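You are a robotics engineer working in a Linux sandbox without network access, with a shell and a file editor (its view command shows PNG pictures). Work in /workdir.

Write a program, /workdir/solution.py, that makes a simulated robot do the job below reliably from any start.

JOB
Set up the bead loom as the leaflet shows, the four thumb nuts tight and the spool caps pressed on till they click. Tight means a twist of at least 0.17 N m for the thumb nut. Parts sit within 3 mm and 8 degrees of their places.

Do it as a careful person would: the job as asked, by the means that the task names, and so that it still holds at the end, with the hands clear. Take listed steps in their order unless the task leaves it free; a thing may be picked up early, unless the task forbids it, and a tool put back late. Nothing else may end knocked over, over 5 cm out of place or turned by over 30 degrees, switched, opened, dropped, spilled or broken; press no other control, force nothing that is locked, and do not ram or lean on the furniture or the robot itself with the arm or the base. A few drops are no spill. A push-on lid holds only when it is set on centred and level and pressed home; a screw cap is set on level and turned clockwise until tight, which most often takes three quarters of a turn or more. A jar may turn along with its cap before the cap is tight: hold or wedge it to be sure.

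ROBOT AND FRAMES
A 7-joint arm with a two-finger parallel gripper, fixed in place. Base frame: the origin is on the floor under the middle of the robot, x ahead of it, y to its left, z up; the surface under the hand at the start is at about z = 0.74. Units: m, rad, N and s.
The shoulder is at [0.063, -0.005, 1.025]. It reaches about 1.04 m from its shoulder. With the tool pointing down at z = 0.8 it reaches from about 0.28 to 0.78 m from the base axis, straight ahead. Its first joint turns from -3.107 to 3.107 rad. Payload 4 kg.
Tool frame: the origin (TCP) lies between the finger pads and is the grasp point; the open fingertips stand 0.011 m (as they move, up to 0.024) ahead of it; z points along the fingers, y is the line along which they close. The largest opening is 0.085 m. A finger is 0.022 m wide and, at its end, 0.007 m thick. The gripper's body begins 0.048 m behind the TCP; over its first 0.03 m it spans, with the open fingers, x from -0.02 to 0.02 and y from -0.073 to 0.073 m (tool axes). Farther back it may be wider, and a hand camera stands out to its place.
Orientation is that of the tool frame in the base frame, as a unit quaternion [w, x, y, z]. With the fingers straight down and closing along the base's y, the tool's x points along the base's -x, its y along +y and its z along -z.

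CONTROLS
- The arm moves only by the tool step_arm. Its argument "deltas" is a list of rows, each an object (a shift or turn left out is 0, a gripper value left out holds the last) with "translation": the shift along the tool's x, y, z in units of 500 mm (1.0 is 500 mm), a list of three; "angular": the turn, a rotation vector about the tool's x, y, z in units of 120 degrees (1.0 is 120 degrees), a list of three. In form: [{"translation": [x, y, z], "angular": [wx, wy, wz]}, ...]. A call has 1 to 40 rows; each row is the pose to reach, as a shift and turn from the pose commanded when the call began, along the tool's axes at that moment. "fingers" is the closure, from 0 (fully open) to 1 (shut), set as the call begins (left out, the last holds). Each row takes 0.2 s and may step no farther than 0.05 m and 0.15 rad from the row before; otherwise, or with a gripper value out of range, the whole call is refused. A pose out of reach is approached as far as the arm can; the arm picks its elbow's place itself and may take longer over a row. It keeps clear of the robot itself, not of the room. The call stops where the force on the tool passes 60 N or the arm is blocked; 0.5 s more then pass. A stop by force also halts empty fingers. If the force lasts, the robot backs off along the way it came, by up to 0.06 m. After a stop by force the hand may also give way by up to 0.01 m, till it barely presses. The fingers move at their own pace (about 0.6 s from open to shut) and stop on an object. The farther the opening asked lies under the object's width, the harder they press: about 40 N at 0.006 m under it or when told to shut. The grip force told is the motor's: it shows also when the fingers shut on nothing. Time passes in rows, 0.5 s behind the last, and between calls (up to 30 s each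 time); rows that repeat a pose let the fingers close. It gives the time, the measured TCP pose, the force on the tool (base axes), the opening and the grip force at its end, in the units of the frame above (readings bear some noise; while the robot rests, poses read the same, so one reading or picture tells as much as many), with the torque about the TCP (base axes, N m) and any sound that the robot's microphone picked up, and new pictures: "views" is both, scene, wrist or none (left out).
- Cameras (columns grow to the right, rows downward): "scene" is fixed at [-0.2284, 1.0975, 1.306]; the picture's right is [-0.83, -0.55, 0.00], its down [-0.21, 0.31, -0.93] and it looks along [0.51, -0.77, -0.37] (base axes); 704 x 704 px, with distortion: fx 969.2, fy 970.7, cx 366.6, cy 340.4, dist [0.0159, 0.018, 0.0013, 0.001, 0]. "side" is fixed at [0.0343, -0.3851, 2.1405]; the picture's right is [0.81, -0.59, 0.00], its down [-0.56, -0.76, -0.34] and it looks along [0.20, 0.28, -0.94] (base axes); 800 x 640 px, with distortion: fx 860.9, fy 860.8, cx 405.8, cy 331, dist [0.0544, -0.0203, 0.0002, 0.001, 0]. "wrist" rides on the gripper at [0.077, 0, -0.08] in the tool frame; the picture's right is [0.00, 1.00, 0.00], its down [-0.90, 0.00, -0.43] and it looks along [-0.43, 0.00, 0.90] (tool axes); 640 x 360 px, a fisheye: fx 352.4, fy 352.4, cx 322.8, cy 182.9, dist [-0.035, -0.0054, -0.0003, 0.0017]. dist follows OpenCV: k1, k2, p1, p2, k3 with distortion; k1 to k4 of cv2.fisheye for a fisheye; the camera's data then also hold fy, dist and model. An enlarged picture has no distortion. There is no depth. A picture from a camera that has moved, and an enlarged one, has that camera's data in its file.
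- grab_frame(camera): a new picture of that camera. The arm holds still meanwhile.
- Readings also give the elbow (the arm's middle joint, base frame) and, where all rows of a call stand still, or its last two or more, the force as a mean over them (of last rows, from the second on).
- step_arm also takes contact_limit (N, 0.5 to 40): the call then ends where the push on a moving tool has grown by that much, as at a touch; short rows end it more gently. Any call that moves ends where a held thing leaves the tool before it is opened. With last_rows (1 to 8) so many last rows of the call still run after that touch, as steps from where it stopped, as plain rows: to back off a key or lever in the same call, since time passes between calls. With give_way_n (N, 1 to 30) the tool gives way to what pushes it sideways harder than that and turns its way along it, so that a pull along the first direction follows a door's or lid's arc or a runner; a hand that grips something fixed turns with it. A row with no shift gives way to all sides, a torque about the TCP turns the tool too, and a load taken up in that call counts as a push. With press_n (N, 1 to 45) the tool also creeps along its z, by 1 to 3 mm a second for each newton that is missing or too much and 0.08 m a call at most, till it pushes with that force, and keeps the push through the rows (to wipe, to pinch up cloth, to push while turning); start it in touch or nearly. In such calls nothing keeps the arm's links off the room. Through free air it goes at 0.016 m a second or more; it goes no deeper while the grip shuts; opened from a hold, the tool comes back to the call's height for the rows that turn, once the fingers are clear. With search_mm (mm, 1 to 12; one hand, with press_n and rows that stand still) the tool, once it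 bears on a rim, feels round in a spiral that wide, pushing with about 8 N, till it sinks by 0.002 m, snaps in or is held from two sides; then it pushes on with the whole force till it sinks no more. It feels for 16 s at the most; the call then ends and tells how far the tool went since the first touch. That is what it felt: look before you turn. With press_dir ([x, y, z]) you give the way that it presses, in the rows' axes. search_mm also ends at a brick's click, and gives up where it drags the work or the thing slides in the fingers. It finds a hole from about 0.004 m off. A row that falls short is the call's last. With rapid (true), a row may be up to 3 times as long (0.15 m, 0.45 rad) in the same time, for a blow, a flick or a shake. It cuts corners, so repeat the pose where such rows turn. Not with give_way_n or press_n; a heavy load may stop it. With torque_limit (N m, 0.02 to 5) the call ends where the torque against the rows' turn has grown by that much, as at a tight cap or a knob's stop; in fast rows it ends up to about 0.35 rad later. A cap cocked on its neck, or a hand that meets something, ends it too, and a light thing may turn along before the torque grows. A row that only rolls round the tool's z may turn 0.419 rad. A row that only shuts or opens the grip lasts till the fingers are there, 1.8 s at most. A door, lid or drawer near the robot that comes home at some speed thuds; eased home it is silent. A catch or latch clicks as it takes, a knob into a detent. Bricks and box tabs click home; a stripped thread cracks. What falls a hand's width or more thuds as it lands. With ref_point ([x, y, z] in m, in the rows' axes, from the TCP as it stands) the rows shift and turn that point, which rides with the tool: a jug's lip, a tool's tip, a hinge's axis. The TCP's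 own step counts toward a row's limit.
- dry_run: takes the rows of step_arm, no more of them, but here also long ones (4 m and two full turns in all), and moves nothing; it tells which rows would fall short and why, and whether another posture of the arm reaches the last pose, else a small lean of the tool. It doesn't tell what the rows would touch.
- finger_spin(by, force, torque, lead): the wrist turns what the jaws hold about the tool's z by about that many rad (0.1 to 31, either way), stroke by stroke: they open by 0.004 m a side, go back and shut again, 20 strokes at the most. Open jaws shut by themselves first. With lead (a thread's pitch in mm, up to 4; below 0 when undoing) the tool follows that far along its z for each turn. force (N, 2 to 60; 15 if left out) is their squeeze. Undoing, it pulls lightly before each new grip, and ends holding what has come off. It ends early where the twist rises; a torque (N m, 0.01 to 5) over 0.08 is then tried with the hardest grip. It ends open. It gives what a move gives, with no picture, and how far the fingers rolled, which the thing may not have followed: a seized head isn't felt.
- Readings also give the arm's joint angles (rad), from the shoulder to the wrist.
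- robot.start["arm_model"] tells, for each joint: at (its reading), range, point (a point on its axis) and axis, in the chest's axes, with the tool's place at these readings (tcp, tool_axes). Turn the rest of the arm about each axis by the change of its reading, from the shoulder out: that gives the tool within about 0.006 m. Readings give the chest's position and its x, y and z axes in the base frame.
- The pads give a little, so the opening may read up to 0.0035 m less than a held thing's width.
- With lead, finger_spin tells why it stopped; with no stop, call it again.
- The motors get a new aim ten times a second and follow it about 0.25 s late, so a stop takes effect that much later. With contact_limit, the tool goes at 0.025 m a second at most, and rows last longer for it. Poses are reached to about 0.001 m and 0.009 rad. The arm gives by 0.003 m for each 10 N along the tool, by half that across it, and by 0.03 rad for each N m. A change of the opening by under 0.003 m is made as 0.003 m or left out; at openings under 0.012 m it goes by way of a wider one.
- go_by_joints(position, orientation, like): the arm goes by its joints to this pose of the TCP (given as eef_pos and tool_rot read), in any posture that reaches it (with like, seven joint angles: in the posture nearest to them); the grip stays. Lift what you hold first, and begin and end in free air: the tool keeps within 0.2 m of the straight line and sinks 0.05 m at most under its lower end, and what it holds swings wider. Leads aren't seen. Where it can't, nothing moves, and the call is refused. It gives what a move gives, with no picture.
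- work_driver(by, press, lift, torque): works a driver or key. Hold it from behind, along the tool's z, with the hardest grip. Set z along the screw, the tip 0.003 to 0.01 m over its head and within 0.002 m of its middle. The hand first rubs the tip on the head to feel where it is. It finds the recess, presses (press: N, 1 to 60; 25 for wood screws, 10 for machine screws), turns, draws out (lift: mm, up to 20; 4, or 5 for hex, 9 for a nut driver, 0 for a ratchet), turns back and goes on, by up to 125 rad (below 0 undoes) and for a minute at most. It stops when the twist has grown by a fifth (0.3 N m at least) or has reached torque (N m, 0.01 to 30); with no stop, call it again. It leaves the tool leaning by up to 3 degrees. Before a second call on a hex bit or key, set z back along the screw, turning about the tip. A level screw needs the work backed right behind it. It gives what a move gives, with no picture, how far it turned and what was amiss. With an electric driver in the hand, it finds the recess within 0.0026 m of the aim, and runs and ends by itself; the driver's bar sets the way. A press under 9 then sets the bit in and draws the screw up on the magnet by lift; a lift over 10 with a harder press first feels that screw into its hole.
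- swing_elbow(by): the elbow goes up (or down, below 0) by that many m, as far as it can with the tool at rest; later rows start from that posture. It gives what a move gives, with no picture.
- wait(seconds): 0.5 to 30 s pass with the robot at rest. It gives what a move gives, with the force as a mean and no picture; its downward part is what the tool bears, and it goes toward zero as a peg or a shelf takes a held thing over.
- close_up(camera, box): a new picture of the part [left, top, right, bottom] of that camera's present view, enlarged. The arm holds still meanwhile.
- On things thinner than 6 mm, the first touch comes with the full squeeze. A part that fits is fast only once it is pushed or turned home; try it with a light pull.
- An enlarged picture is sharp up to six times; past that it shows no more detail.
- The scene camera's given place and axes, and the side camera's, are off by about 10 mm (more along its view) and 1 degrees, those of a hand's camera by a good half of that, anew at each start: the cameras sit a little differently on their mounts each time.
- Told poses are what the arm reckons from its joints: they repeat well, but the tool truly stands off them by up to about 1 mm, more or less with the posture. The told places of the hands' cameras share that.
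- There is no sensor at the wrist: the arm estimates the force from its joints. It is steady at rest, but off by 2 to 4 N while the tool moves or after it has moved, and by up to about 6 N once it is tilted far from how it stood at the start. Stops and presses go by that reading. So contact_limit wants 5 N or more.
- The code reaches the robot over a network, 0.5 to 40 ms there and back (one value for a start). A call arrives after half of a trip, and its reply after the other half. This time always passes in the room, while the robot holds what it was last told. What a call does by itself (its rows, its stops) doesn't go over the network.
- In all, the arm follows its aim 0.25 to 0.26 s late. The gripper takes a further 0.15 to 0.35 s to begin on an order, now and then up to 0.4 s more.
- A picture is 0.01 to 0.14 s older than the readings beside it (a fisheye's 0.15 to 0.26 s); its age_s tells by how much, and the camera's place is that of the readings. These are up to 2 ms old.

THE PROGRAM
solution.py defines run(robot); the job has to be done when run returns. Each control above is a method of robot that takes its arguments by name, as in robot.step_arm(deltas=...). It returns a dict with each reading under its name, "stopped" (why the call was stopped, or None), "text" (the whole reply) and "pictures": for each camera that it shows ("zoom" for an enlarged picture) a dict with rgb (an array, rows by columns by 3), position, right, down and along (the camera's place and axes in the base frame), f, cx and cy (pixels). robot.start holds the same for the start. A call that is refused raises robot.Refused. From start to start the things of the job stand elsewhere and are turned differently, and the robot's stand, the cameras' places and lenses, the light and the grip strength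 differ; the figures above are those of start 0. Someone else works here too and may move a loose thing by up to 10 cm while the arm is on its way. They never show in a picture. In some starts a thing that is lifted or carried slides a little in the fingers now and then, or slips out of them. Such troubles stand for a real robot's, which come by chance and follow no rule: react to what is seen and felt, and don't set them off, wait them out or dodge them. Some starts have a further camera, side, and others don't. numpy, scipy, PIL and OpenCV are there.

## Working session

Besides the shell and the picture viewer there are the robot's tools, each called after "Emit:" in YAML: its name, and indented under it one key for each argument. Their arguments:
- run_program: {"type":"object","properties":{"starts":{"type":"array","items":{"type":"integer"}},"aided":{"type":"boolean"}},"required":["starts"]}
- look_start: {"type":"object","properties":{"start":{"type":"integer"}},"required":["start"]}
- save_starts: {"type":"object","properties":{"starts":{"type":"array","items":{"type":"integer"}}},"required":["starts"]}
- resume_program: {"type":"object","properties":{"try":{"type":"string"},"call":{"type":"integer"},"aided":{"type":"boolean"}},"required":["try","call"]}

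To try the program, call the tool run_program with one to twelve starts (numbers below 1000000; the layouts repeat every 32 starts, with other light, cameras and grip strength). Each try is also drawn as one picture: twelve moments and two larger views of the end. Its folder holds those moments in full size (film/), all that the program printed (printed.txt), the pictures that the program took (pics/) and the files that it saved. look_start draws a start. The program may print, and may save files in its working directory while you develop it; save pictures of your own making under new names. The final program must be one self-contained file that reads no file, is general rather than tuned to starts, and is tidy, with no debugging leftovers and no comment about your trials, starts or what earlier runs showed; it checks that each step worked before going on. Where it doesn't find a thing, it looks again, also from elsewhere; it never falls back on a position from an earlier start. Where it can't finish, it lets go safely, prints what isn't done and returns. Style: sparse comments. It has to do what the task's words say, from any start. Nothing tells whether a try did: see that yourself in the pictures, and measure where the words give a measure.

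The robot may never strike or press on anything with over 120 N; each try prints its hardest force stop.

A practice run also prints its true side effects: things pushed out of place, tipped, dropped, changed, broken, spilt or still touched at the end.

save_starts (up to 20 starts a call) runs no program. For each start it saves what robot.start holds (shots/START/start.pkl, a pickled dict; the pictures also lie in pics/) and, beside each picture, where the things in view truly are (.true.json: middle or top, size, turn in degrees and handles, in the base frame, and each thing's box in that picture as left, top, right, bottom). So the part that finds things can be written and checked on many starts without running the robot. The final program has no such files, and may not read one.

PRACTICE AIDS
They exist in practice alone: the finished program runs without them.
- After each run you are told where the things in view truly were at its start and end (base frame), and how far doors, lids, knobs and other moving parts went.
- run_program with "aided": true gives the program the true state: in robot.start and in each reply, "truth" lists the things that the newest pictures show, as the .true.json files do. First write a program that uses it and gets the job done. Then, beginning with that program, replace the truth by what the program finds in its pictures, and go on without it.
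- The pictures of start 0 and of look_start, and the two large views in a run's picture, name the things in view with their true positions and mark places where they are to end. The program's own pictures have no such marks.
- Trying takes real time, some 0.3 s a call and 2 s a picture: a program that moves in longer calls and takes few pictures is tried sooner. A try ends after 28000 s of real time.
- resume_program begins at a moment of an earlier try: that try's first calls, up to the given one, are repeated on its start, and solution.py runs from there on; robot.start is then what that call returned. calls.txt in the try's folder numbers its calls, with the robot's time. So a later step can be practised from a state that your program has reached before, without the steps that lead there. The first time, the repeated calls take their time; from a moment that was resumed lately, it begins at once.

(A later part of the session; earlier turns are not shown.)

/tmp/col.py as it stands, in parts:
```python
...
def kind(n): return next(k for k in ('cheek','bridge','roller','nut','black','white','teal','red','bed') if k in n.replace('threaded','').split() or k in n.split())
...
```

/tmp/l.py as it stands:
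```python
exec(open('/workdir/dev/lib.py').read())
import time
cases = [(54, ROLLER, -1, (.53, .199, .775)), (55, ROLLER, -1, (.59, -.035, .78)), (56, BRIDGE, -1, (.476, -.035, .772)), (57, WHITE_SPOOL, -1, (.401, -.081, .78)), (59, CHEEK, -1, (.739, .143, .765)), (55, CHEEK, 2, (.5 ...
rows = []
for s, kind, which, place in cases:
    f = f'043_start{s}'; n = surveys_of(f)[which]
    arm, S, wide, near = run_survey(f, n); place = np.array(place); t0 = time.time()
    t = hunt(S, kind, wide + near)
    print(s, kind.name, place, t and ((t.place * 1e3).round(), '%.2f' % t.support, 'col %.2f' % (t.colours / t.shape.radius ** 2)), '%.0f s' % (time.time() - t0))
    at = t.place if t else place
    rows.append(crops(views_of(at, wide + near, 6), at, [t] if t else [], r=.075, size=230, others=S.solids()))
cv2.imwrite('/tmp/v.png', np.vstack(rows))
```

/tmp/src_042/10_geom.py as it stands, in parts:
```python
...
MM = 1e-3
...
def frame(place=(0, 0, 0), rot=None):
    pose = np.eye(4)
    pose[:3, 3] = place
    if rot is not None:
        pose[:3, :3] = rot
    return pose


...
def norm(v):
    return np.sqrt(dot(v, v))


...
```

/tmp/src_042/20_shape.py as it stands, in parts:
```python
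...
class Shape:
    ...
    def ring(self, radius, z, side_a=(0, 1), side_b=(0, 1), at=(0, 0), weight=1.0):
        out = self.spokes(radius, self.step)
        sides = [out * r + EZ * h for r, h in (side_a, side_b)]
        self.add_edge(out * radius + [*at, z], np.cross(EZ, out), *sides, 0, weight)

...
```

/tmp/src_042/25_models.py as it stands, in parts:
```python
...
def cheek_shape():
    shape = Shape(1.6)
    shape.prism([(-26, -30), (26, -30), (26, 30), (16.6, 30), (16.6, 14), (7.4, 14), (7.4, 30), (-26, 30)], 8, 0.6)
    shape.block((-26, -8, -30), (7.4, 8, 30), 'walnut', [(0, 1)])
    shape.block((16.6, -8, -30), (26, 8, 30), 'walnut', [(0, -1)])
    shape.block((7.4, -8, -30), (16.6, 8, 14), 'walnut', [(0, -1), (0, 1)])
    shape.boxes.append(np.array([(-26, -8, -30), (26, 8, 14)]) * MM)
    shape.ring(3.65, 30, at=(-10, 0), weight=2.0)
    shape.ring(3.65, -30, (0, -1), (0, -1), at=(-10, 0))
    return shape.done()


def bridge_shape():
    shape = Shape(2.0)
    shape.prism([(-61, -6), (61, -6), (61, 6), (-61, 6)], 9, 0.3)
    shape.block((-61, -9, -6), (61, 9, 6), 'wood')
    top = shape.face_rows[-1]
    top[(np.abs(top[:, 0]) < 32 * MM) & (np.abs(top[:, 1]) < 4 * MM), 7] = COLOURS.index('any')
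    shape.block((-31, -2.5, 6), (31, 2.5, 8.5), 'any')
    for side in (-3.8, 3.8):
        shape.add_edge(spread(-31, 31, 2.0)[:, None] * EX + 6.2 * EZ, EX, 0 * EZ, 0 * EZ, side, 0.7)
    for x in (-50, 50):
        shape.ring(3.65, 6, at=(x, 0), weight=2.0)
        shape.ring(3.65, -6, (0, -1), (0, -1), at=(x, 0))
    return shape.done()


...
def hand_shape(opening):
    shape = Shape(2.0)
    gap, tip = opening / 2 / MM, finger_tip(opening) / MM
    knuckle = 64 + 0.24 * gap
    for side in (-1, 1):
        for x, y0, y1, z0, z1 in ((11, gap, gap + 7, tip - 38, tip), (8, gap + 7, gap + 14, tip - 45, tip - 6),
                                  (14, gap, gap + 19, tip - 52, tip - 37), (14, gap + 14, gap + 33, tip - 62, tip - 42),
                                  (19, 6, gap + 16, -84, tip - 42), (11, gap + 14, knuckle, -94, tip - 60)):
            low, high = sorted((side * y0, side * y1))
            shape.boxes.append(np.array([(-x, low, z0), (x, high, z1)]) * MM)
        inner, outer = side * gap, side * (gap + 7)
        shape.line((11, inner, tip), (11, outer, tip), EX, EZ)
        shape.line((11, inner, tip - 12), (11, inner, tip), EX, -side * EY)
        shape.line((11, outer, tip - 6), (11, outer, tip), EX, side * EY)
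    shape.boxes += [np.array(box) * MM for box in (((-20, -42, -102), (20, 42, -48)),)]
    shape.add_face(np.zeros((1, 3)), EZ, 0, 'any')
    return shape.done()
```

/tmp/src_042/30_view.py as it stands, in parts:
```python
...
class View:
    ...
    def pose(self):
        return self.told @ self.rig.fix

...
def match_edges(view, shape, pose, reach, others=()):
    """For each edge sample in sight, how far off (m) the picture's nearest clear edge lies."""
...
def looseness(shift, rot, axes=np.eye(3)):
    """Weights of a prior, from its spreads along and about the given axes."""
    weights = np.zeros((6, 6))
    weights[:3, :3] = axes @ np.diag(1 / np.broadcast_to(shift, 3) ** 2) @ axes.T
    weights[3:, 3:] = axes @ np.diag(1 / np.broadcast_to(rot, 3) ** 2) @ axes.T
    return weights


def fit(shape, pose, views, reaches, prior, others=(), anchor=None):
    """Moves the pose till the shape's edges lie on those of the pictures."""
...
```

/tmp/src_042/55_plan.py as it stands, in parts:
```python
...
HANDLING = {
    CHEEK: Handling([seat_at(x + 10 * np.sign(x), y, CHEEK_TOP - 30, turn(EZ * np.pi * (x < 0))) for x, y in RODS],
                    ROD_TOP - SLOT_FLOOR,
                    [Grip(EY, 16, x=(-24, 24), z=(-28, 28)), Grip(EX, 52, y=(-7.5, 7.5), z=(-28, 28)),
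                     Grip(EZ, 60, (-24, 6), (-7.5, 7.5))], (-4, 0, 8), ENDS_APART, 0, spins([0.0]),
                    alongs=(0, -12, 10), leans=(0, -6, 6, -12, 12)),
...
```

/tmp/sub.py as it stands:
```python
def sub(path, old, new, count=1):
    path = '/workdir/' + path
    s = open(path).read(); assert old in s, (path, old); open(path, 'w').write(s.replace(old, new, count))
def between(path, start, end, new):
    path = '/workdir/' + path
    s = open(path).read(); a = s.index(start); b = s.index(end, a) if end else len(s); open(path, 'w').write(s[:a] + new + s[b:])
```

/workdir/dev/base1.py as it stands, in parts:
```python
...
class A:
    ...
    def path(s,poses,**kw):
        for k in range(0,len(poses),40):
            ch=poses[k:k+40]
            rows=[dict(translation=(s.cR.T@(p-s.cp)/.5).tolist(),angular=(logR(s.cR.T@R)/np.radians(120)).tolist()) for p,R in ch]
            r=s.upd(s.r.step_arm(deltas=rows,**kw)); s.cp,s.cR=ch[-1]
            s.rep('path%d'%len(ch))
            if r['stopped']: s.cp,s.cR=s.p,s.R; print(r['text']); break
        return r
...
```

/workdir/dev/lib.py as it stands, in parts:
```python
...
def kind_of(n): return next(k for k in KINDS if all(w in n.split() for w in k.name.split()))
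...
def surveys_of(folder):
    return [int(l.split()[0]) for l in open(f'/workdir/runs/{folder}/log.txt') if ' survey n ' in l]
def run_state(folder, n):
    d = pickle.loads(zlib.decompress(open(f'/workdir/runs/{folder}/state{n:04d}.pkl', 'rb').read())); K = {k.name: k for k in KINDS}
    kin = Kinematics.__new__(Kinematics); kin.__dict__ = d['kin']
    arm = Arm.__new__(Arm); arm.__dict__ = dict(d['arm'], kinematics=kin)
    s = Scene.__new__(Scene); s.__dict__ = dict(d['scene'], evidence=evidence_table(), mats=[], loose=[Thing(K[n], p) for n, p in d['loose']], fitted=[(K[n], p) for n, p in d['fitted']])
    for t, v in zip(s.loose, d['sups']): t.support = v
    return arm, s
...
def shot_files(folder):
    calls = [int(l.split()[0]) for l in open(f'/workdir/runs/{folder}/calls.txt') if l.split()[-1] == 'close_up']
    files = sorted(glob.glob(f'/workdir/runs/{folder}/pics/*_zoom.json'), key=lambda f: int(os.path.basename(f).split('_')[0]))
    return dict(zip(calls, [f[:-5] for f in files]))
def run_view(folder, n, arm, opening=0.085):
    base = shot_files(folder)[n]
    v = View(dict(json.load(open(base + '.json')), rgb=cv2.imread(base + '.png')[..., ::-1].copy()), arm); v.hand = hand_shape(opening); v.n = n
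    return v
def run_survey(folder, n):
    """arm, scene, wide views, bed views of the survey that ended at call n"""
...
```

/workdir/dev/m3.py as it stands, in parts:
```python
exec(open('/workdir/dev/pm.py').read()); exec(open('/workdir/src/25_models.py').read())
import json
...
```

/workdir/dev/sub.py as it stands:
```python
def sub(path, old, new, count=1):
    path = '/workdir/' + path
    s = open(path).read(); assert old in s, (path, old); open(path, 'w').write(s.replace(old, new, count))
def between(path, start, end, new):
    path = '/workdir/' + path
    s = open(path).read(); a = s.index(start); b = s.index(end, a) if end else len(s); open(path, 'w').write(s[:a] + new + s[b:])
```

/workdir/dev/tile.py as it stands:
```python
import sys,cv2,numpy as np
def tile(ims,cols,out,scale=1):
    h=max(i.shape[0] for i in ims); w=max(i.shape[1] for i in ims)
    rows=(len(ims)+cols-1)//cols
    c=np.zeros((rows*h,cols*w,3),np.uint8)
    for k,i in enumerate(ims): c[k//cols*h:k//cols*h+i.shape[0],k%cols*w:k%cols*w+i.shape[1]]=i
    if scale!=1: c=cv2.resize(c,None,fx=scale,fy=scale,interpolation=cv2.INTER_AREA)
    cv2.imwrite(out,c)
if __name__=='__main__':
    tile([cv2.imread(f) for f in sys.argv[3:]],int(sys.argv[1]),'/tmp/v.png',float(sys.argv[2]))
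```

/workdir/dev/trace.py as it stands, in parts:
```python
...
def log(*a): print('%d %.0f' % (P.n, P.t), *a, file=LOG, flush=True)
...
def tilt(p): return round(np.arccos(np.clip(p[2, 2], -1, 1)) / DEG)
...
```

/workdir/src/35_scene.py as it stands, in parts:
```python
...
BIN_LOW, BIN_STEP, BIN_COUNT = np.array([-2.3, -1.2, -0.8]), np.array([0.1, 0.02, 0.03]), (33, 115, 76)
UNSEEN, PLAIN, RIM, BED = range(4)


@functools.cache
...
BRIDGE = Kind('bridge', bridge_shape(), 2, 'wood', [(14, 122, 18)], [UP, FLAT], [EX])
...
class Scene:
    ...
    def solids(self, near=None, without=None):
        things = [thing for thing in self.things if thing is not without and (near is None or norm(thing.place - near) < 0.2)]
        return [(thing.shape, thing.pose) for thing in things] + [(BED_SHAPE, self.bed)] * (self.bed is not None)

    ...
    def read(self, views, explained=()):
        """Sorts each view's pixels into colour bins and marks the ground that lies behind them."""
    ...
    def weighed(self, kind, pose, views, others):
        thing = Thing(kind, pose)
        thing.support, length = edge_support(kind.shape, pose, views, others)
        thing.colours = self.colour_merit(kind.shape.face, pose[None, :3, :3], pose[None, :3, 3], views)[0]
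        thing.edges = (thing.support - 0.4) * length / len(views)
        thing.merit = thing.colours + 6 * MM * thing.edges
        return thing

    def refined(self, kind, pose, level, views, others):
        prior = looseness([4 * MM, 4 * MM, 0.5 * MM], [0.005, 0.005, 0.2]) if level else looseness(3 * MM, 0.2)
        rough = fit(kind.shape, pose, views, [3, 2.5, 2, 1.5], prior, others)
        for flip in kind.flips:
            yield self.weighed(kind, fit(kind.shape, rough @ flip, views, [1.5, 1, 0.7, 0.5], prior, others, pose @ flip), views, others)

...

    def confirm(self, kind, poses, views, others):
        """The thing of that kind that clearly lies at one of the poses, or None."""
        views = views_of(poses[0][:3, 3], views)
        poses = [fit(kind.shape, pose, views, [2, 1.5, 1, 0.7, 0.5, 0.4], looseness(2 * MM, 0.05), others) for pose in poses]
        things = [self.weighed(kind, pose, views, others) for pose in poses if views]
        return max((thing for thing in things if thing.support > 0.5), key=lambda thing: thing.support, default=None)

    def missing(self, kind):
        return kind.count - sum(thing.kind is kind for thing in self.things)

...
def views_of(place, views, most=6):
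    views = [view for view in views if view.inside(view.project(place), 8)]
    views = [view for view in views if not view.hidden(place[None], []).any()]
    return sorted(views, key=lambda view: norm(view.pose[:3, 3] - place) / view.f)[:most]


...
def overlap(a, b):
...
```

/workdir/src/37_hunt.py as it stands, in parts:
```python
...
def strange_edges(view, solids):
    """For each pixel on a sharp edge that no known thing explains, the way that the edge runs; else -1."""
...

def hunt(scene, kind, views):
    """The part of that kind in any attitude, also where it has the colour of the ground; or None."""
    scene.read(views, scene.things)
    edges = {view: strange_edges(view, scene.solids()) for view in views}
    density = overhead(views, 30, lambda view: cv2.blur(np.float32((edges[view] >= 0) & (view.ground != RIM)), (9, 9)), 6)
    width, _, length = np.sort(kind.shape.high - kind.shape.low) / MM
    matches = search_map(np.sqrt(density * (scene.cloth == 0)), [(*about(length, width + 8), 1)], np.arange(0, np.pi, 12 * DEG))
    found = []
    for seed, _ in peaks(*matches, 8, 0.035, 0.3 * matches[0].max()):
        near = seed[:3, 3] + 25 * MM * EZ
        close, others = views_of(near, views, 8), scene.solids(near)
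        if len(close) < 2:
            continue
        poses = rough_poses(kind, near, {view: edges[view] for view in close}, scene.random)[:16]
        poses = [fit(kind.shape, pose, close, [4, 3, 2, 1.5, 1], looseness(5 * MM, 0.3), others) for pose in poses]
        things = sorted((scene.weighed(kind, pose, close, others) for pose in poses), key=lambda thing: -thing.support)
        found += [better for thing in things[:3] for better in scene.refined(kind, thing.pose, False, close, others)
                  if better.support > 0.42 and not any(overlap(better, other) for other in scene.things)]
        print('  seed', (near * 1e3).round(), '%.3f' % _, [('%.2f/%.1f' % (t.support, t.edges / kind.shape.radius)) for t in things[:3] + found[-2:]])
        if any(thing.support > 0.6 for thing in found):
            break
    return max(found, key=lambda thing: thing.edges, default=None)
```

View /tmp/v.png

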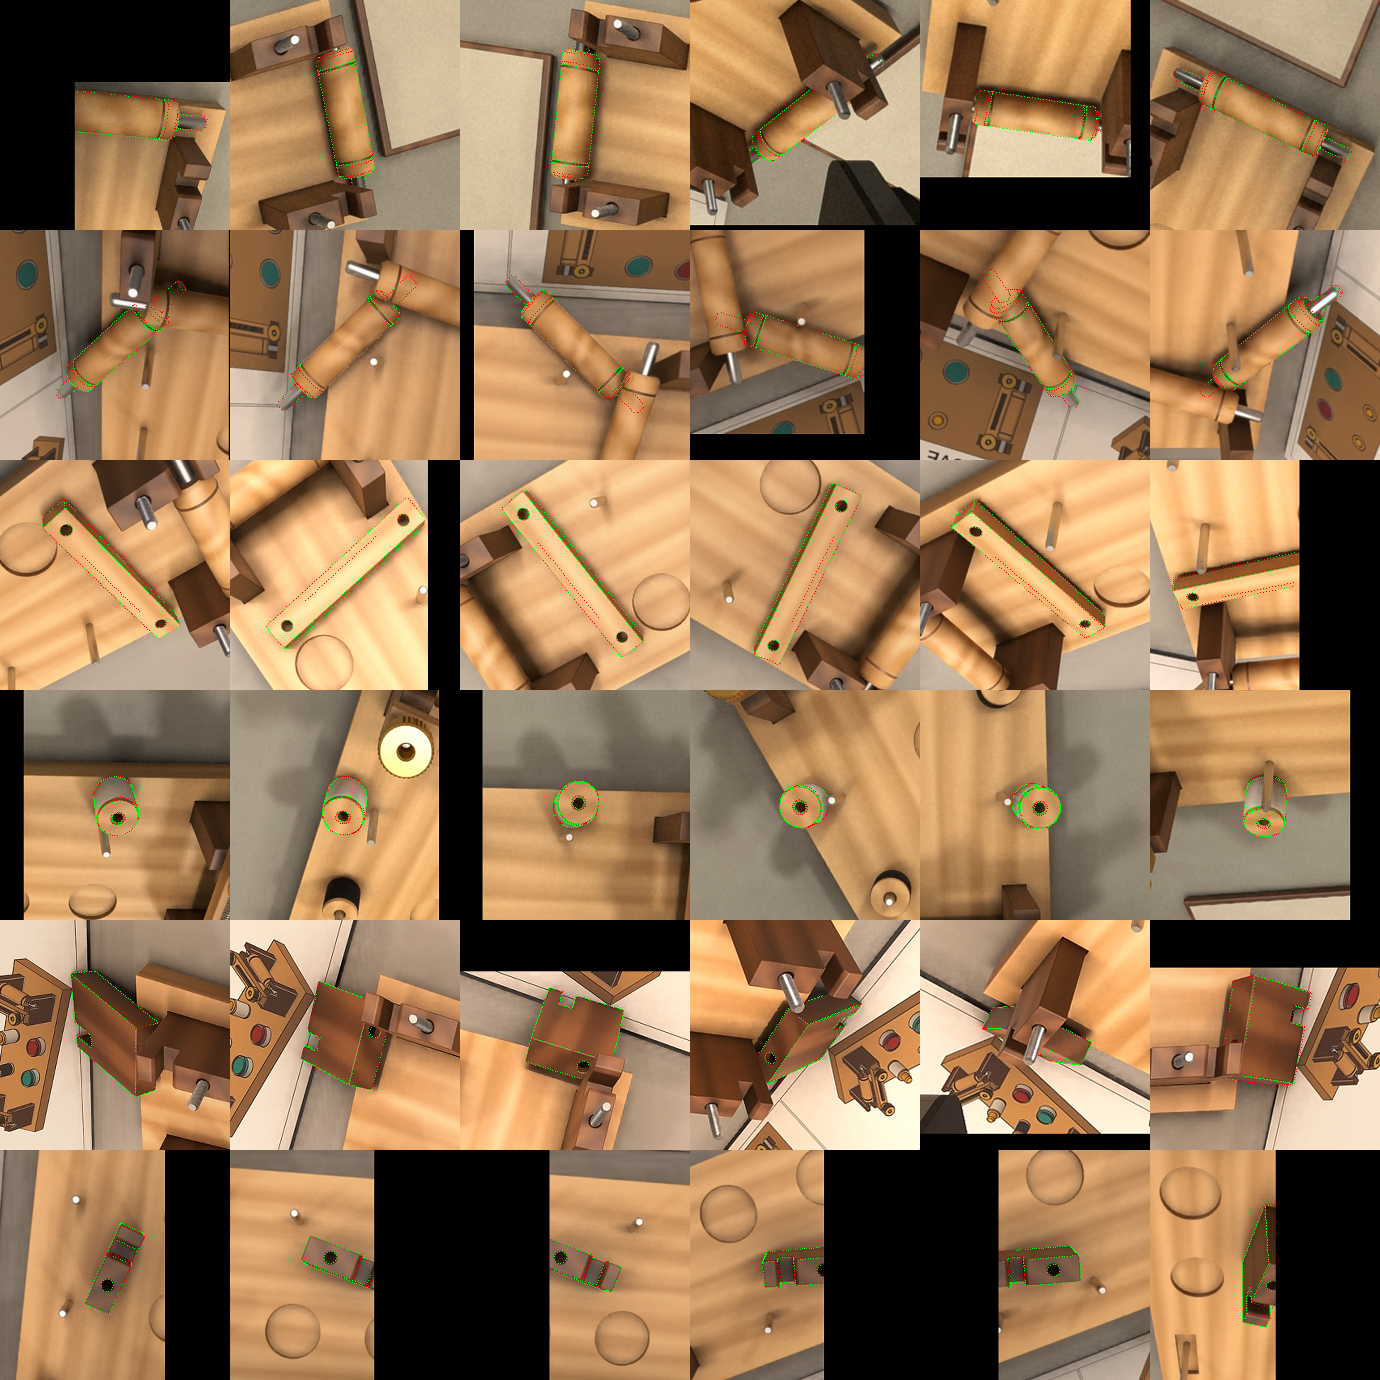

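```bash
cd /workdir; cat > /tmp/m.py <<'E'
exec(open('/workdir/dev/lib.py').read())
f = '043_start56'
for which in (-1, -2, -3):
    n = surveys_of(f)[which]
    arm, S, wide, near = run_survey(f, n); t = hunt(S, BRIDGE, wide + near)
    vs = views_of(t.place, wide + near, 8); o = S.solids(t.place)
    for fl in BRIDGE.flips:
        for r in S.refined(BRIDGE, t.pose @ fl, False, vs, o):
            print((r.place * 1e3).round(1), r.pose[2, :3].round(2), '%.2f %.2f col %.3f merit %.0f' % (r.support, r.edges / .062, r.colours / .062 ** 2, r.merit * 1e6))
E
python3 /tmp/m.py
```

```text
  seed [474. -32. 765.] 0.312 ['0.52/0.8', '0.51/0.6', '0.51/0.6', '0.66/1.4', '0.62/1.5']
[475.5 -34.7 773.6] [-0.   -0.01  1.  ] 0.62 1.51 col -0.023 merit 471
[475.5 -34.7 773.7] [-0.    0.01 -1.  ] 0.66 1.42 col -0.025 merit 432
[475.5 -34.7 773.7] [-0.    0.01 -1.  ] 0.66 1.42 col -0.025 merit 434
[475.5 -34.7 773.7] [-0.   -0.01  1.  ] 0.62 1.50 col -0.023 merit 470
  seed [474. -32. 765.] 0.313 ['0.65/1.4', '0.64/1.4', '0.64/1.3', '0.67/1.5', '0.62/1.6']
[475.4 -34.7 773.7] [-0.  0.  1.] 0.62 1.55 col -0.022 merit 493
[475.4 -34.7 773.7] [-0. -0. -1.] 0.67 1.51 col -0.023 merit 472
[475.4 -34.7 773.7] [-0. -0. -1.] 0.67 1.50 col -0.023 merit 471
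[475.5 -34.7 773.7] [-0.  0.  1.] 0.62 1.54 col -0.022 merit 491
  seed [474. -32. 765.] 0.311 ['0.68/1.6', '0.68/1.6', '0.65/1.7', '0.65/1.7', '0.69/1.6']
[475.5 -34.8 773.8] [-0.   -0.01  1.  ] 0.65 1.69 col -0.021 merit 546
[475.6 -34.8 773.8] [-0.    0.01 -1.  ] 0.69 1.61 col -0.023 merit 511
[475.6 -34.8 773.8] [-0.    0.01 -1.  ] 0.69 1.60 col -0.023 merit 510
[475.5 -34.8 773.8] [-0.   -0.01  1.  ] 0.65 1.69 col -0.021 merit 545
```

```bash
cd /workdir; cat >> /tmp/m.py <<'E'
sh = BRIDGE.shape; ends = np.cumsum([len(r) for r in sh.edge_rows])
for fl in BRIDGE.flips:
    tot = np.zeros(len(ends)); sup = tot.copy()
    for v in vs:
        m = match_edges(v, sh, t.pose @ fl, .52 * MM, o); g = np.searchsorted(ends, m['numbers'], 'right')
        tot += np.bincount(g, m['weights'], len(ends)); sup += np.bincount(g, m['weights'] * m['clear'] * np.exp(-.5 * (m['offsets'] / max(.35 * MM, .9 * m['pixel'])) ** 2), len(ends))
    print((t.pose @ fl)[2, 2].round(1), tot.round().astype(int), '\n    ', sup.round().astype(int))
E
sed -i 's/for which in (-1, -2, -3)/for which in (-1,)/' /tmp/m.py; python3 /tmp/m.py | tail -4
```

```text
1.0 [321 110  18  15  11  18 235 366  50  17  12  51 122  43 153   0 153   0] 
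     [259  63  10   9   8  10 149 185  26  14   7  25   5   7 136   0 138   0]
-1.0 [366 235  51  11  15  50 110 321  18  12  17  18   0   0   0  77   0  77] 
     [185 149  25   8   9  26  63 260  10   7  14  10   0   0   0  68   0  69]
```

```bash
cd /workdir; python3 - <<'E'
exec(open('/workdir/dev/sub.py').read())
sub('src/25_models.py', """    shape.ring(3.65, 30, at=(-10, 0), weight=2.0)
    shape.ring(3.65, -30, (0, -1), (0, -1), at=(-10, 0))
""", """    for side in (-1, 1):
        shape.ring(3.65, 30 * side, (0, side), (0, side), (-10, 0), 2.0)
""")
sub('src/25_models.py', """    for x in (-50, 50):
        shape.ring(3.65, 6, at=(x, 0), weight=2.0)
        shape.ring(3.65, -6, (0, -1), (0, -1), at=(x, 0))
""", """    for x, side in itertools.product((-50, 50), (-1, 1)):
        shape.ring(3.65, 6 * side, (0, side), (0, side), (x, 0), 2.0)
""")
E
cat > /tmp/m.py <<'E'
exec(open('/workdir/dev/lib.py').read())
import collections
sup = collections.defaultdict(list); low = []
for f in sorted(os.listdir('/workdir/runs')):
    if f[:3] not in ('039', '042', '043') or not os.path.exists(f'/workdir/runs/{f}/log.txt'): continue
    seen = set()
    for n in surveys_of(f):
        d = pickle.loads(zlib.decompress(open(f'/workdir/runs/{f}/state{n:04d}.pkl', 'rb').read()))
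        for (name, p), s in zip(d['loose'], d['sups']):
            key = name, tuple((p[:3, 3] * 50).round())
            if key in seen: continue
            seen.add(key); sup[name].append(s)
            if s < .53: low.append((f, n, name, (p[:3, 3] * 1e3).round().tolist(), round(s, 2)))
for k, v in sup.items(): print(k, len(v), np.percentile(v, [0, 3, 10, 50]).round(2))
for l in low: print(*l)
E
python3 /tmp/m.py
```

```text
bridge 52 [0.69 0.71 0.76 0.83]
roller 63 [0.53 0.54 0.57 0.63]
cheek 128 [0.51 0.6  0.65 0.75]
red tin 26 [0.51 0.52 0.56 0.64]
teal tin 30 [0.41 0.43 0.52 0.63]
black spool 29 [0.63 0.64 0.67 0.71]
thumb nut 117 [0.4  0.56 0.59 0.67]
spool cap 55 [0.53 0.56 0.61 0.69]
white spool 27 [0.59 0.62 0.63 0.68]
039_start38 60 red tin [391.0, 299.0, 760.0] 0.52
039_start38 60 teal tin [342.0, 168.0, 757.0] 0.49
042_start51 60 red tin [313.0, 474.0, 760.0] 0.51
043_start55 60 teal tin [336.0, 449.0, 762.0] 0.43
043_start55 1269 teal tin [337.0, 451.0, 760.0] 0.41
043_start57 834 thumb nut [583.0, -250.0, 757.0] 0.4
043_start58 60 roller [548.0, 240.0, 760.0] 0.53
043_start58 60 teal tin [390.0, 140.0, 756.0] 0.52
043_start58 60 thumb nut [629.0, -274.0, 750.0] 0.49
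043_start59 263 cheek [679.0, 531.0, 773.0] 0.51
```

```bash
cd /workdir; python3 - <<'E'
exec(open('/workdir/dev/sub.py').read())
# hunt: no print
between('src/37_hunt.py', "        print('  seed'", "        if any(thing.support > 0.6", "")
sub('src/37_hunt.py', "if better.support > 0.42 and not any(overlap(better, other) for other in scene.things)]", "if better.support > LEAST_SUPPORT and not any(overlap(better, other) for other in known)]")
sub('src/37_hunt.py', "if any(thing.support > 0.6 for thing in found):", "if any(thing.support > GOOD_SUPPORT for thing in found):")
sub('src/37_hunt.py', "return max(found, key=lambda thing: thing.edges, default=None)", "return max(found, key=lambda thing: thing.merit, default=None)")
sub('src/37_hunt.py', '''def hunt(scene, kind, views):
    """The part of that kind in any attitude, also where it has the colour of the ground; or None."""
    scene.read(views, scene.things)
    edges = {view: strange_edges(view, scene.solids()) for view in views}
''', '''def hunt(scene, kind, views, without=None):
    """A part of that kind in any attitude, also where it has the colour of the ground; or None."""
    known = [thing for thing in scene.things if thing is not without]
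    scene.read(views, known)
    edges = {view: strange_edges(view, scene.solids(without=without)) for view in views}
''')
sub('src/37_hunt.py', "scene.solids(near)\n", "scene.solids(near, without)\n")
sub('src/35_scene.py', "UNSEEN, PLAIN, RIM, BED = range(4)\n", "UNSEEN, PLAIN, RIM, BED = range(4)\nLEAST_SUPPORT, GOOD_SUPPORT = 0.42, 0.6\n")
between('src/35_scene.py', "    def confirm(", "    def missing(", '''    def confirm(self, kind, poses, views, others):
        """The thing of that kind that lies at one of the poses, perhaps turned over, or None."""
        views, prior, things = views_of(poses[0][:3, 3], views), looseness(2 * MM, 0.05), []
        for pose, flip in itertools.product(poses if views else [], kind.flips):
            things.append(self.weighed(kind, fit(kind.shape, pose @ flip, views, [2, 1.5, 1, 0.7, 0.5, 0.4], prior, others), views, others))
        return max((thing for thing in things if thing.support > LEAST_SUPPORT), key=lambda thing: thing.merit, default=None)

''')
E
cat > /tmp/m.py <<'E'
exec(open('/workdir/dev/lib.py').read())
import collections
# margins of the flips for parts in their seats, from the inspections of run 042
res = collections.defaultdict(list)
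for f in sorted(os.listdir('/workdir/runs')):
    if f[:3] not in ('042',): continue
    states = sorted(int(os.path.basename(p)[5:9]) for p in glob.glob(f'/workdir/runs/{f}/state*.pkl'))
    shots = sorted(shot_files(f))
    for l in open(f'/workdir/runs/{f}/log.txt'):
        m = re.match(r'(\d+) \d+ inspect (.*) \((\S+) (\S+) (\S+)\) tilt.*SEAT.*True', l)
        if not m: continue
        n = int(m[1]); kind = kind_of(m[2])
        if len(kind.flips) < 2: continue
        arm, S = run_state(f, min(s for s in states if s >= n)); place = np.array(m.groups()[2:], float) * MM
        S.loose = [t for t in S.loose if norm(t.place - place) > .01]; S.fitted = [e for e in S.fitted if norm((S.bed @ e[1])[:3, 3] - place) > .008]
        seat = min(HANDLING[kind].seats, key=lambda s: norm((S.bed @ s)[:3, 3] - place)); pose = frame(place, (S.bed @ seat)[:3, :3])
        vs = [run_view(f, c, arm, .045) for c in [c for c in shots if c <= n][-2:]]; S.read(vs, S.things); o = S.solids(place)
        ts = [S.weighed(kind, fit(kind.shape, pose @ fl, vs, [2, 1.5, 1, .7, .5, .4], looseness(2 * MM, .05), o), vs, o) for fl in kind.flips]
        rival = max(ts[1:], key=lambda t: t.merit)
        res[kind.name].append((round((ts[0].merit - rival.merit) / kind.shape.radius ** 2, 3), round(ts[0].support - rival.support, 2)))
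for k, v in res.items(): print(k, len(v), [(float(a), float(b)) for a, b in sorted(v)[:5]], 'median', np.median(v, 0), 'min sup diff', min(b for a, b in v))
E
python3 /tmp/m.py
```

```text
Traceback (most recent call last):
  File "/tmp/m.py", line 14, in <module>
    arm, S = run_state(f, min(s for s in states if s >= n)); place = np.array(m.groups()[2:], float) * MM
                          ~~~^^^^^^^^^^^^^^^^^^^^^^^^^^^^^
ValueError: min() iterable argument is empty
```

```bash
cd /workdir; ls; wc -l src/*.py; diff -rq src dev/src_042
```

```text
build.sh
dev
pics
runs
shots
solution.py
src
start0
   114 src/10_geom.py
   151 src/20_shape.py
   148 src/25_models.py
   193 src/30_view.py
   402 src/35_scene.py
    94 src/37_hunt.py
   300 src/40_arm.py
    60 src/50_space.py
   314 src/55_plan.py
   596 src/60_job.py
  2372 total
Files src/25_models.py and dev/src_042/25_models.py differ
Files src/35_scene.py and dev/src_042/35_scene.py differ
Only in src: 37_hunt.py
```

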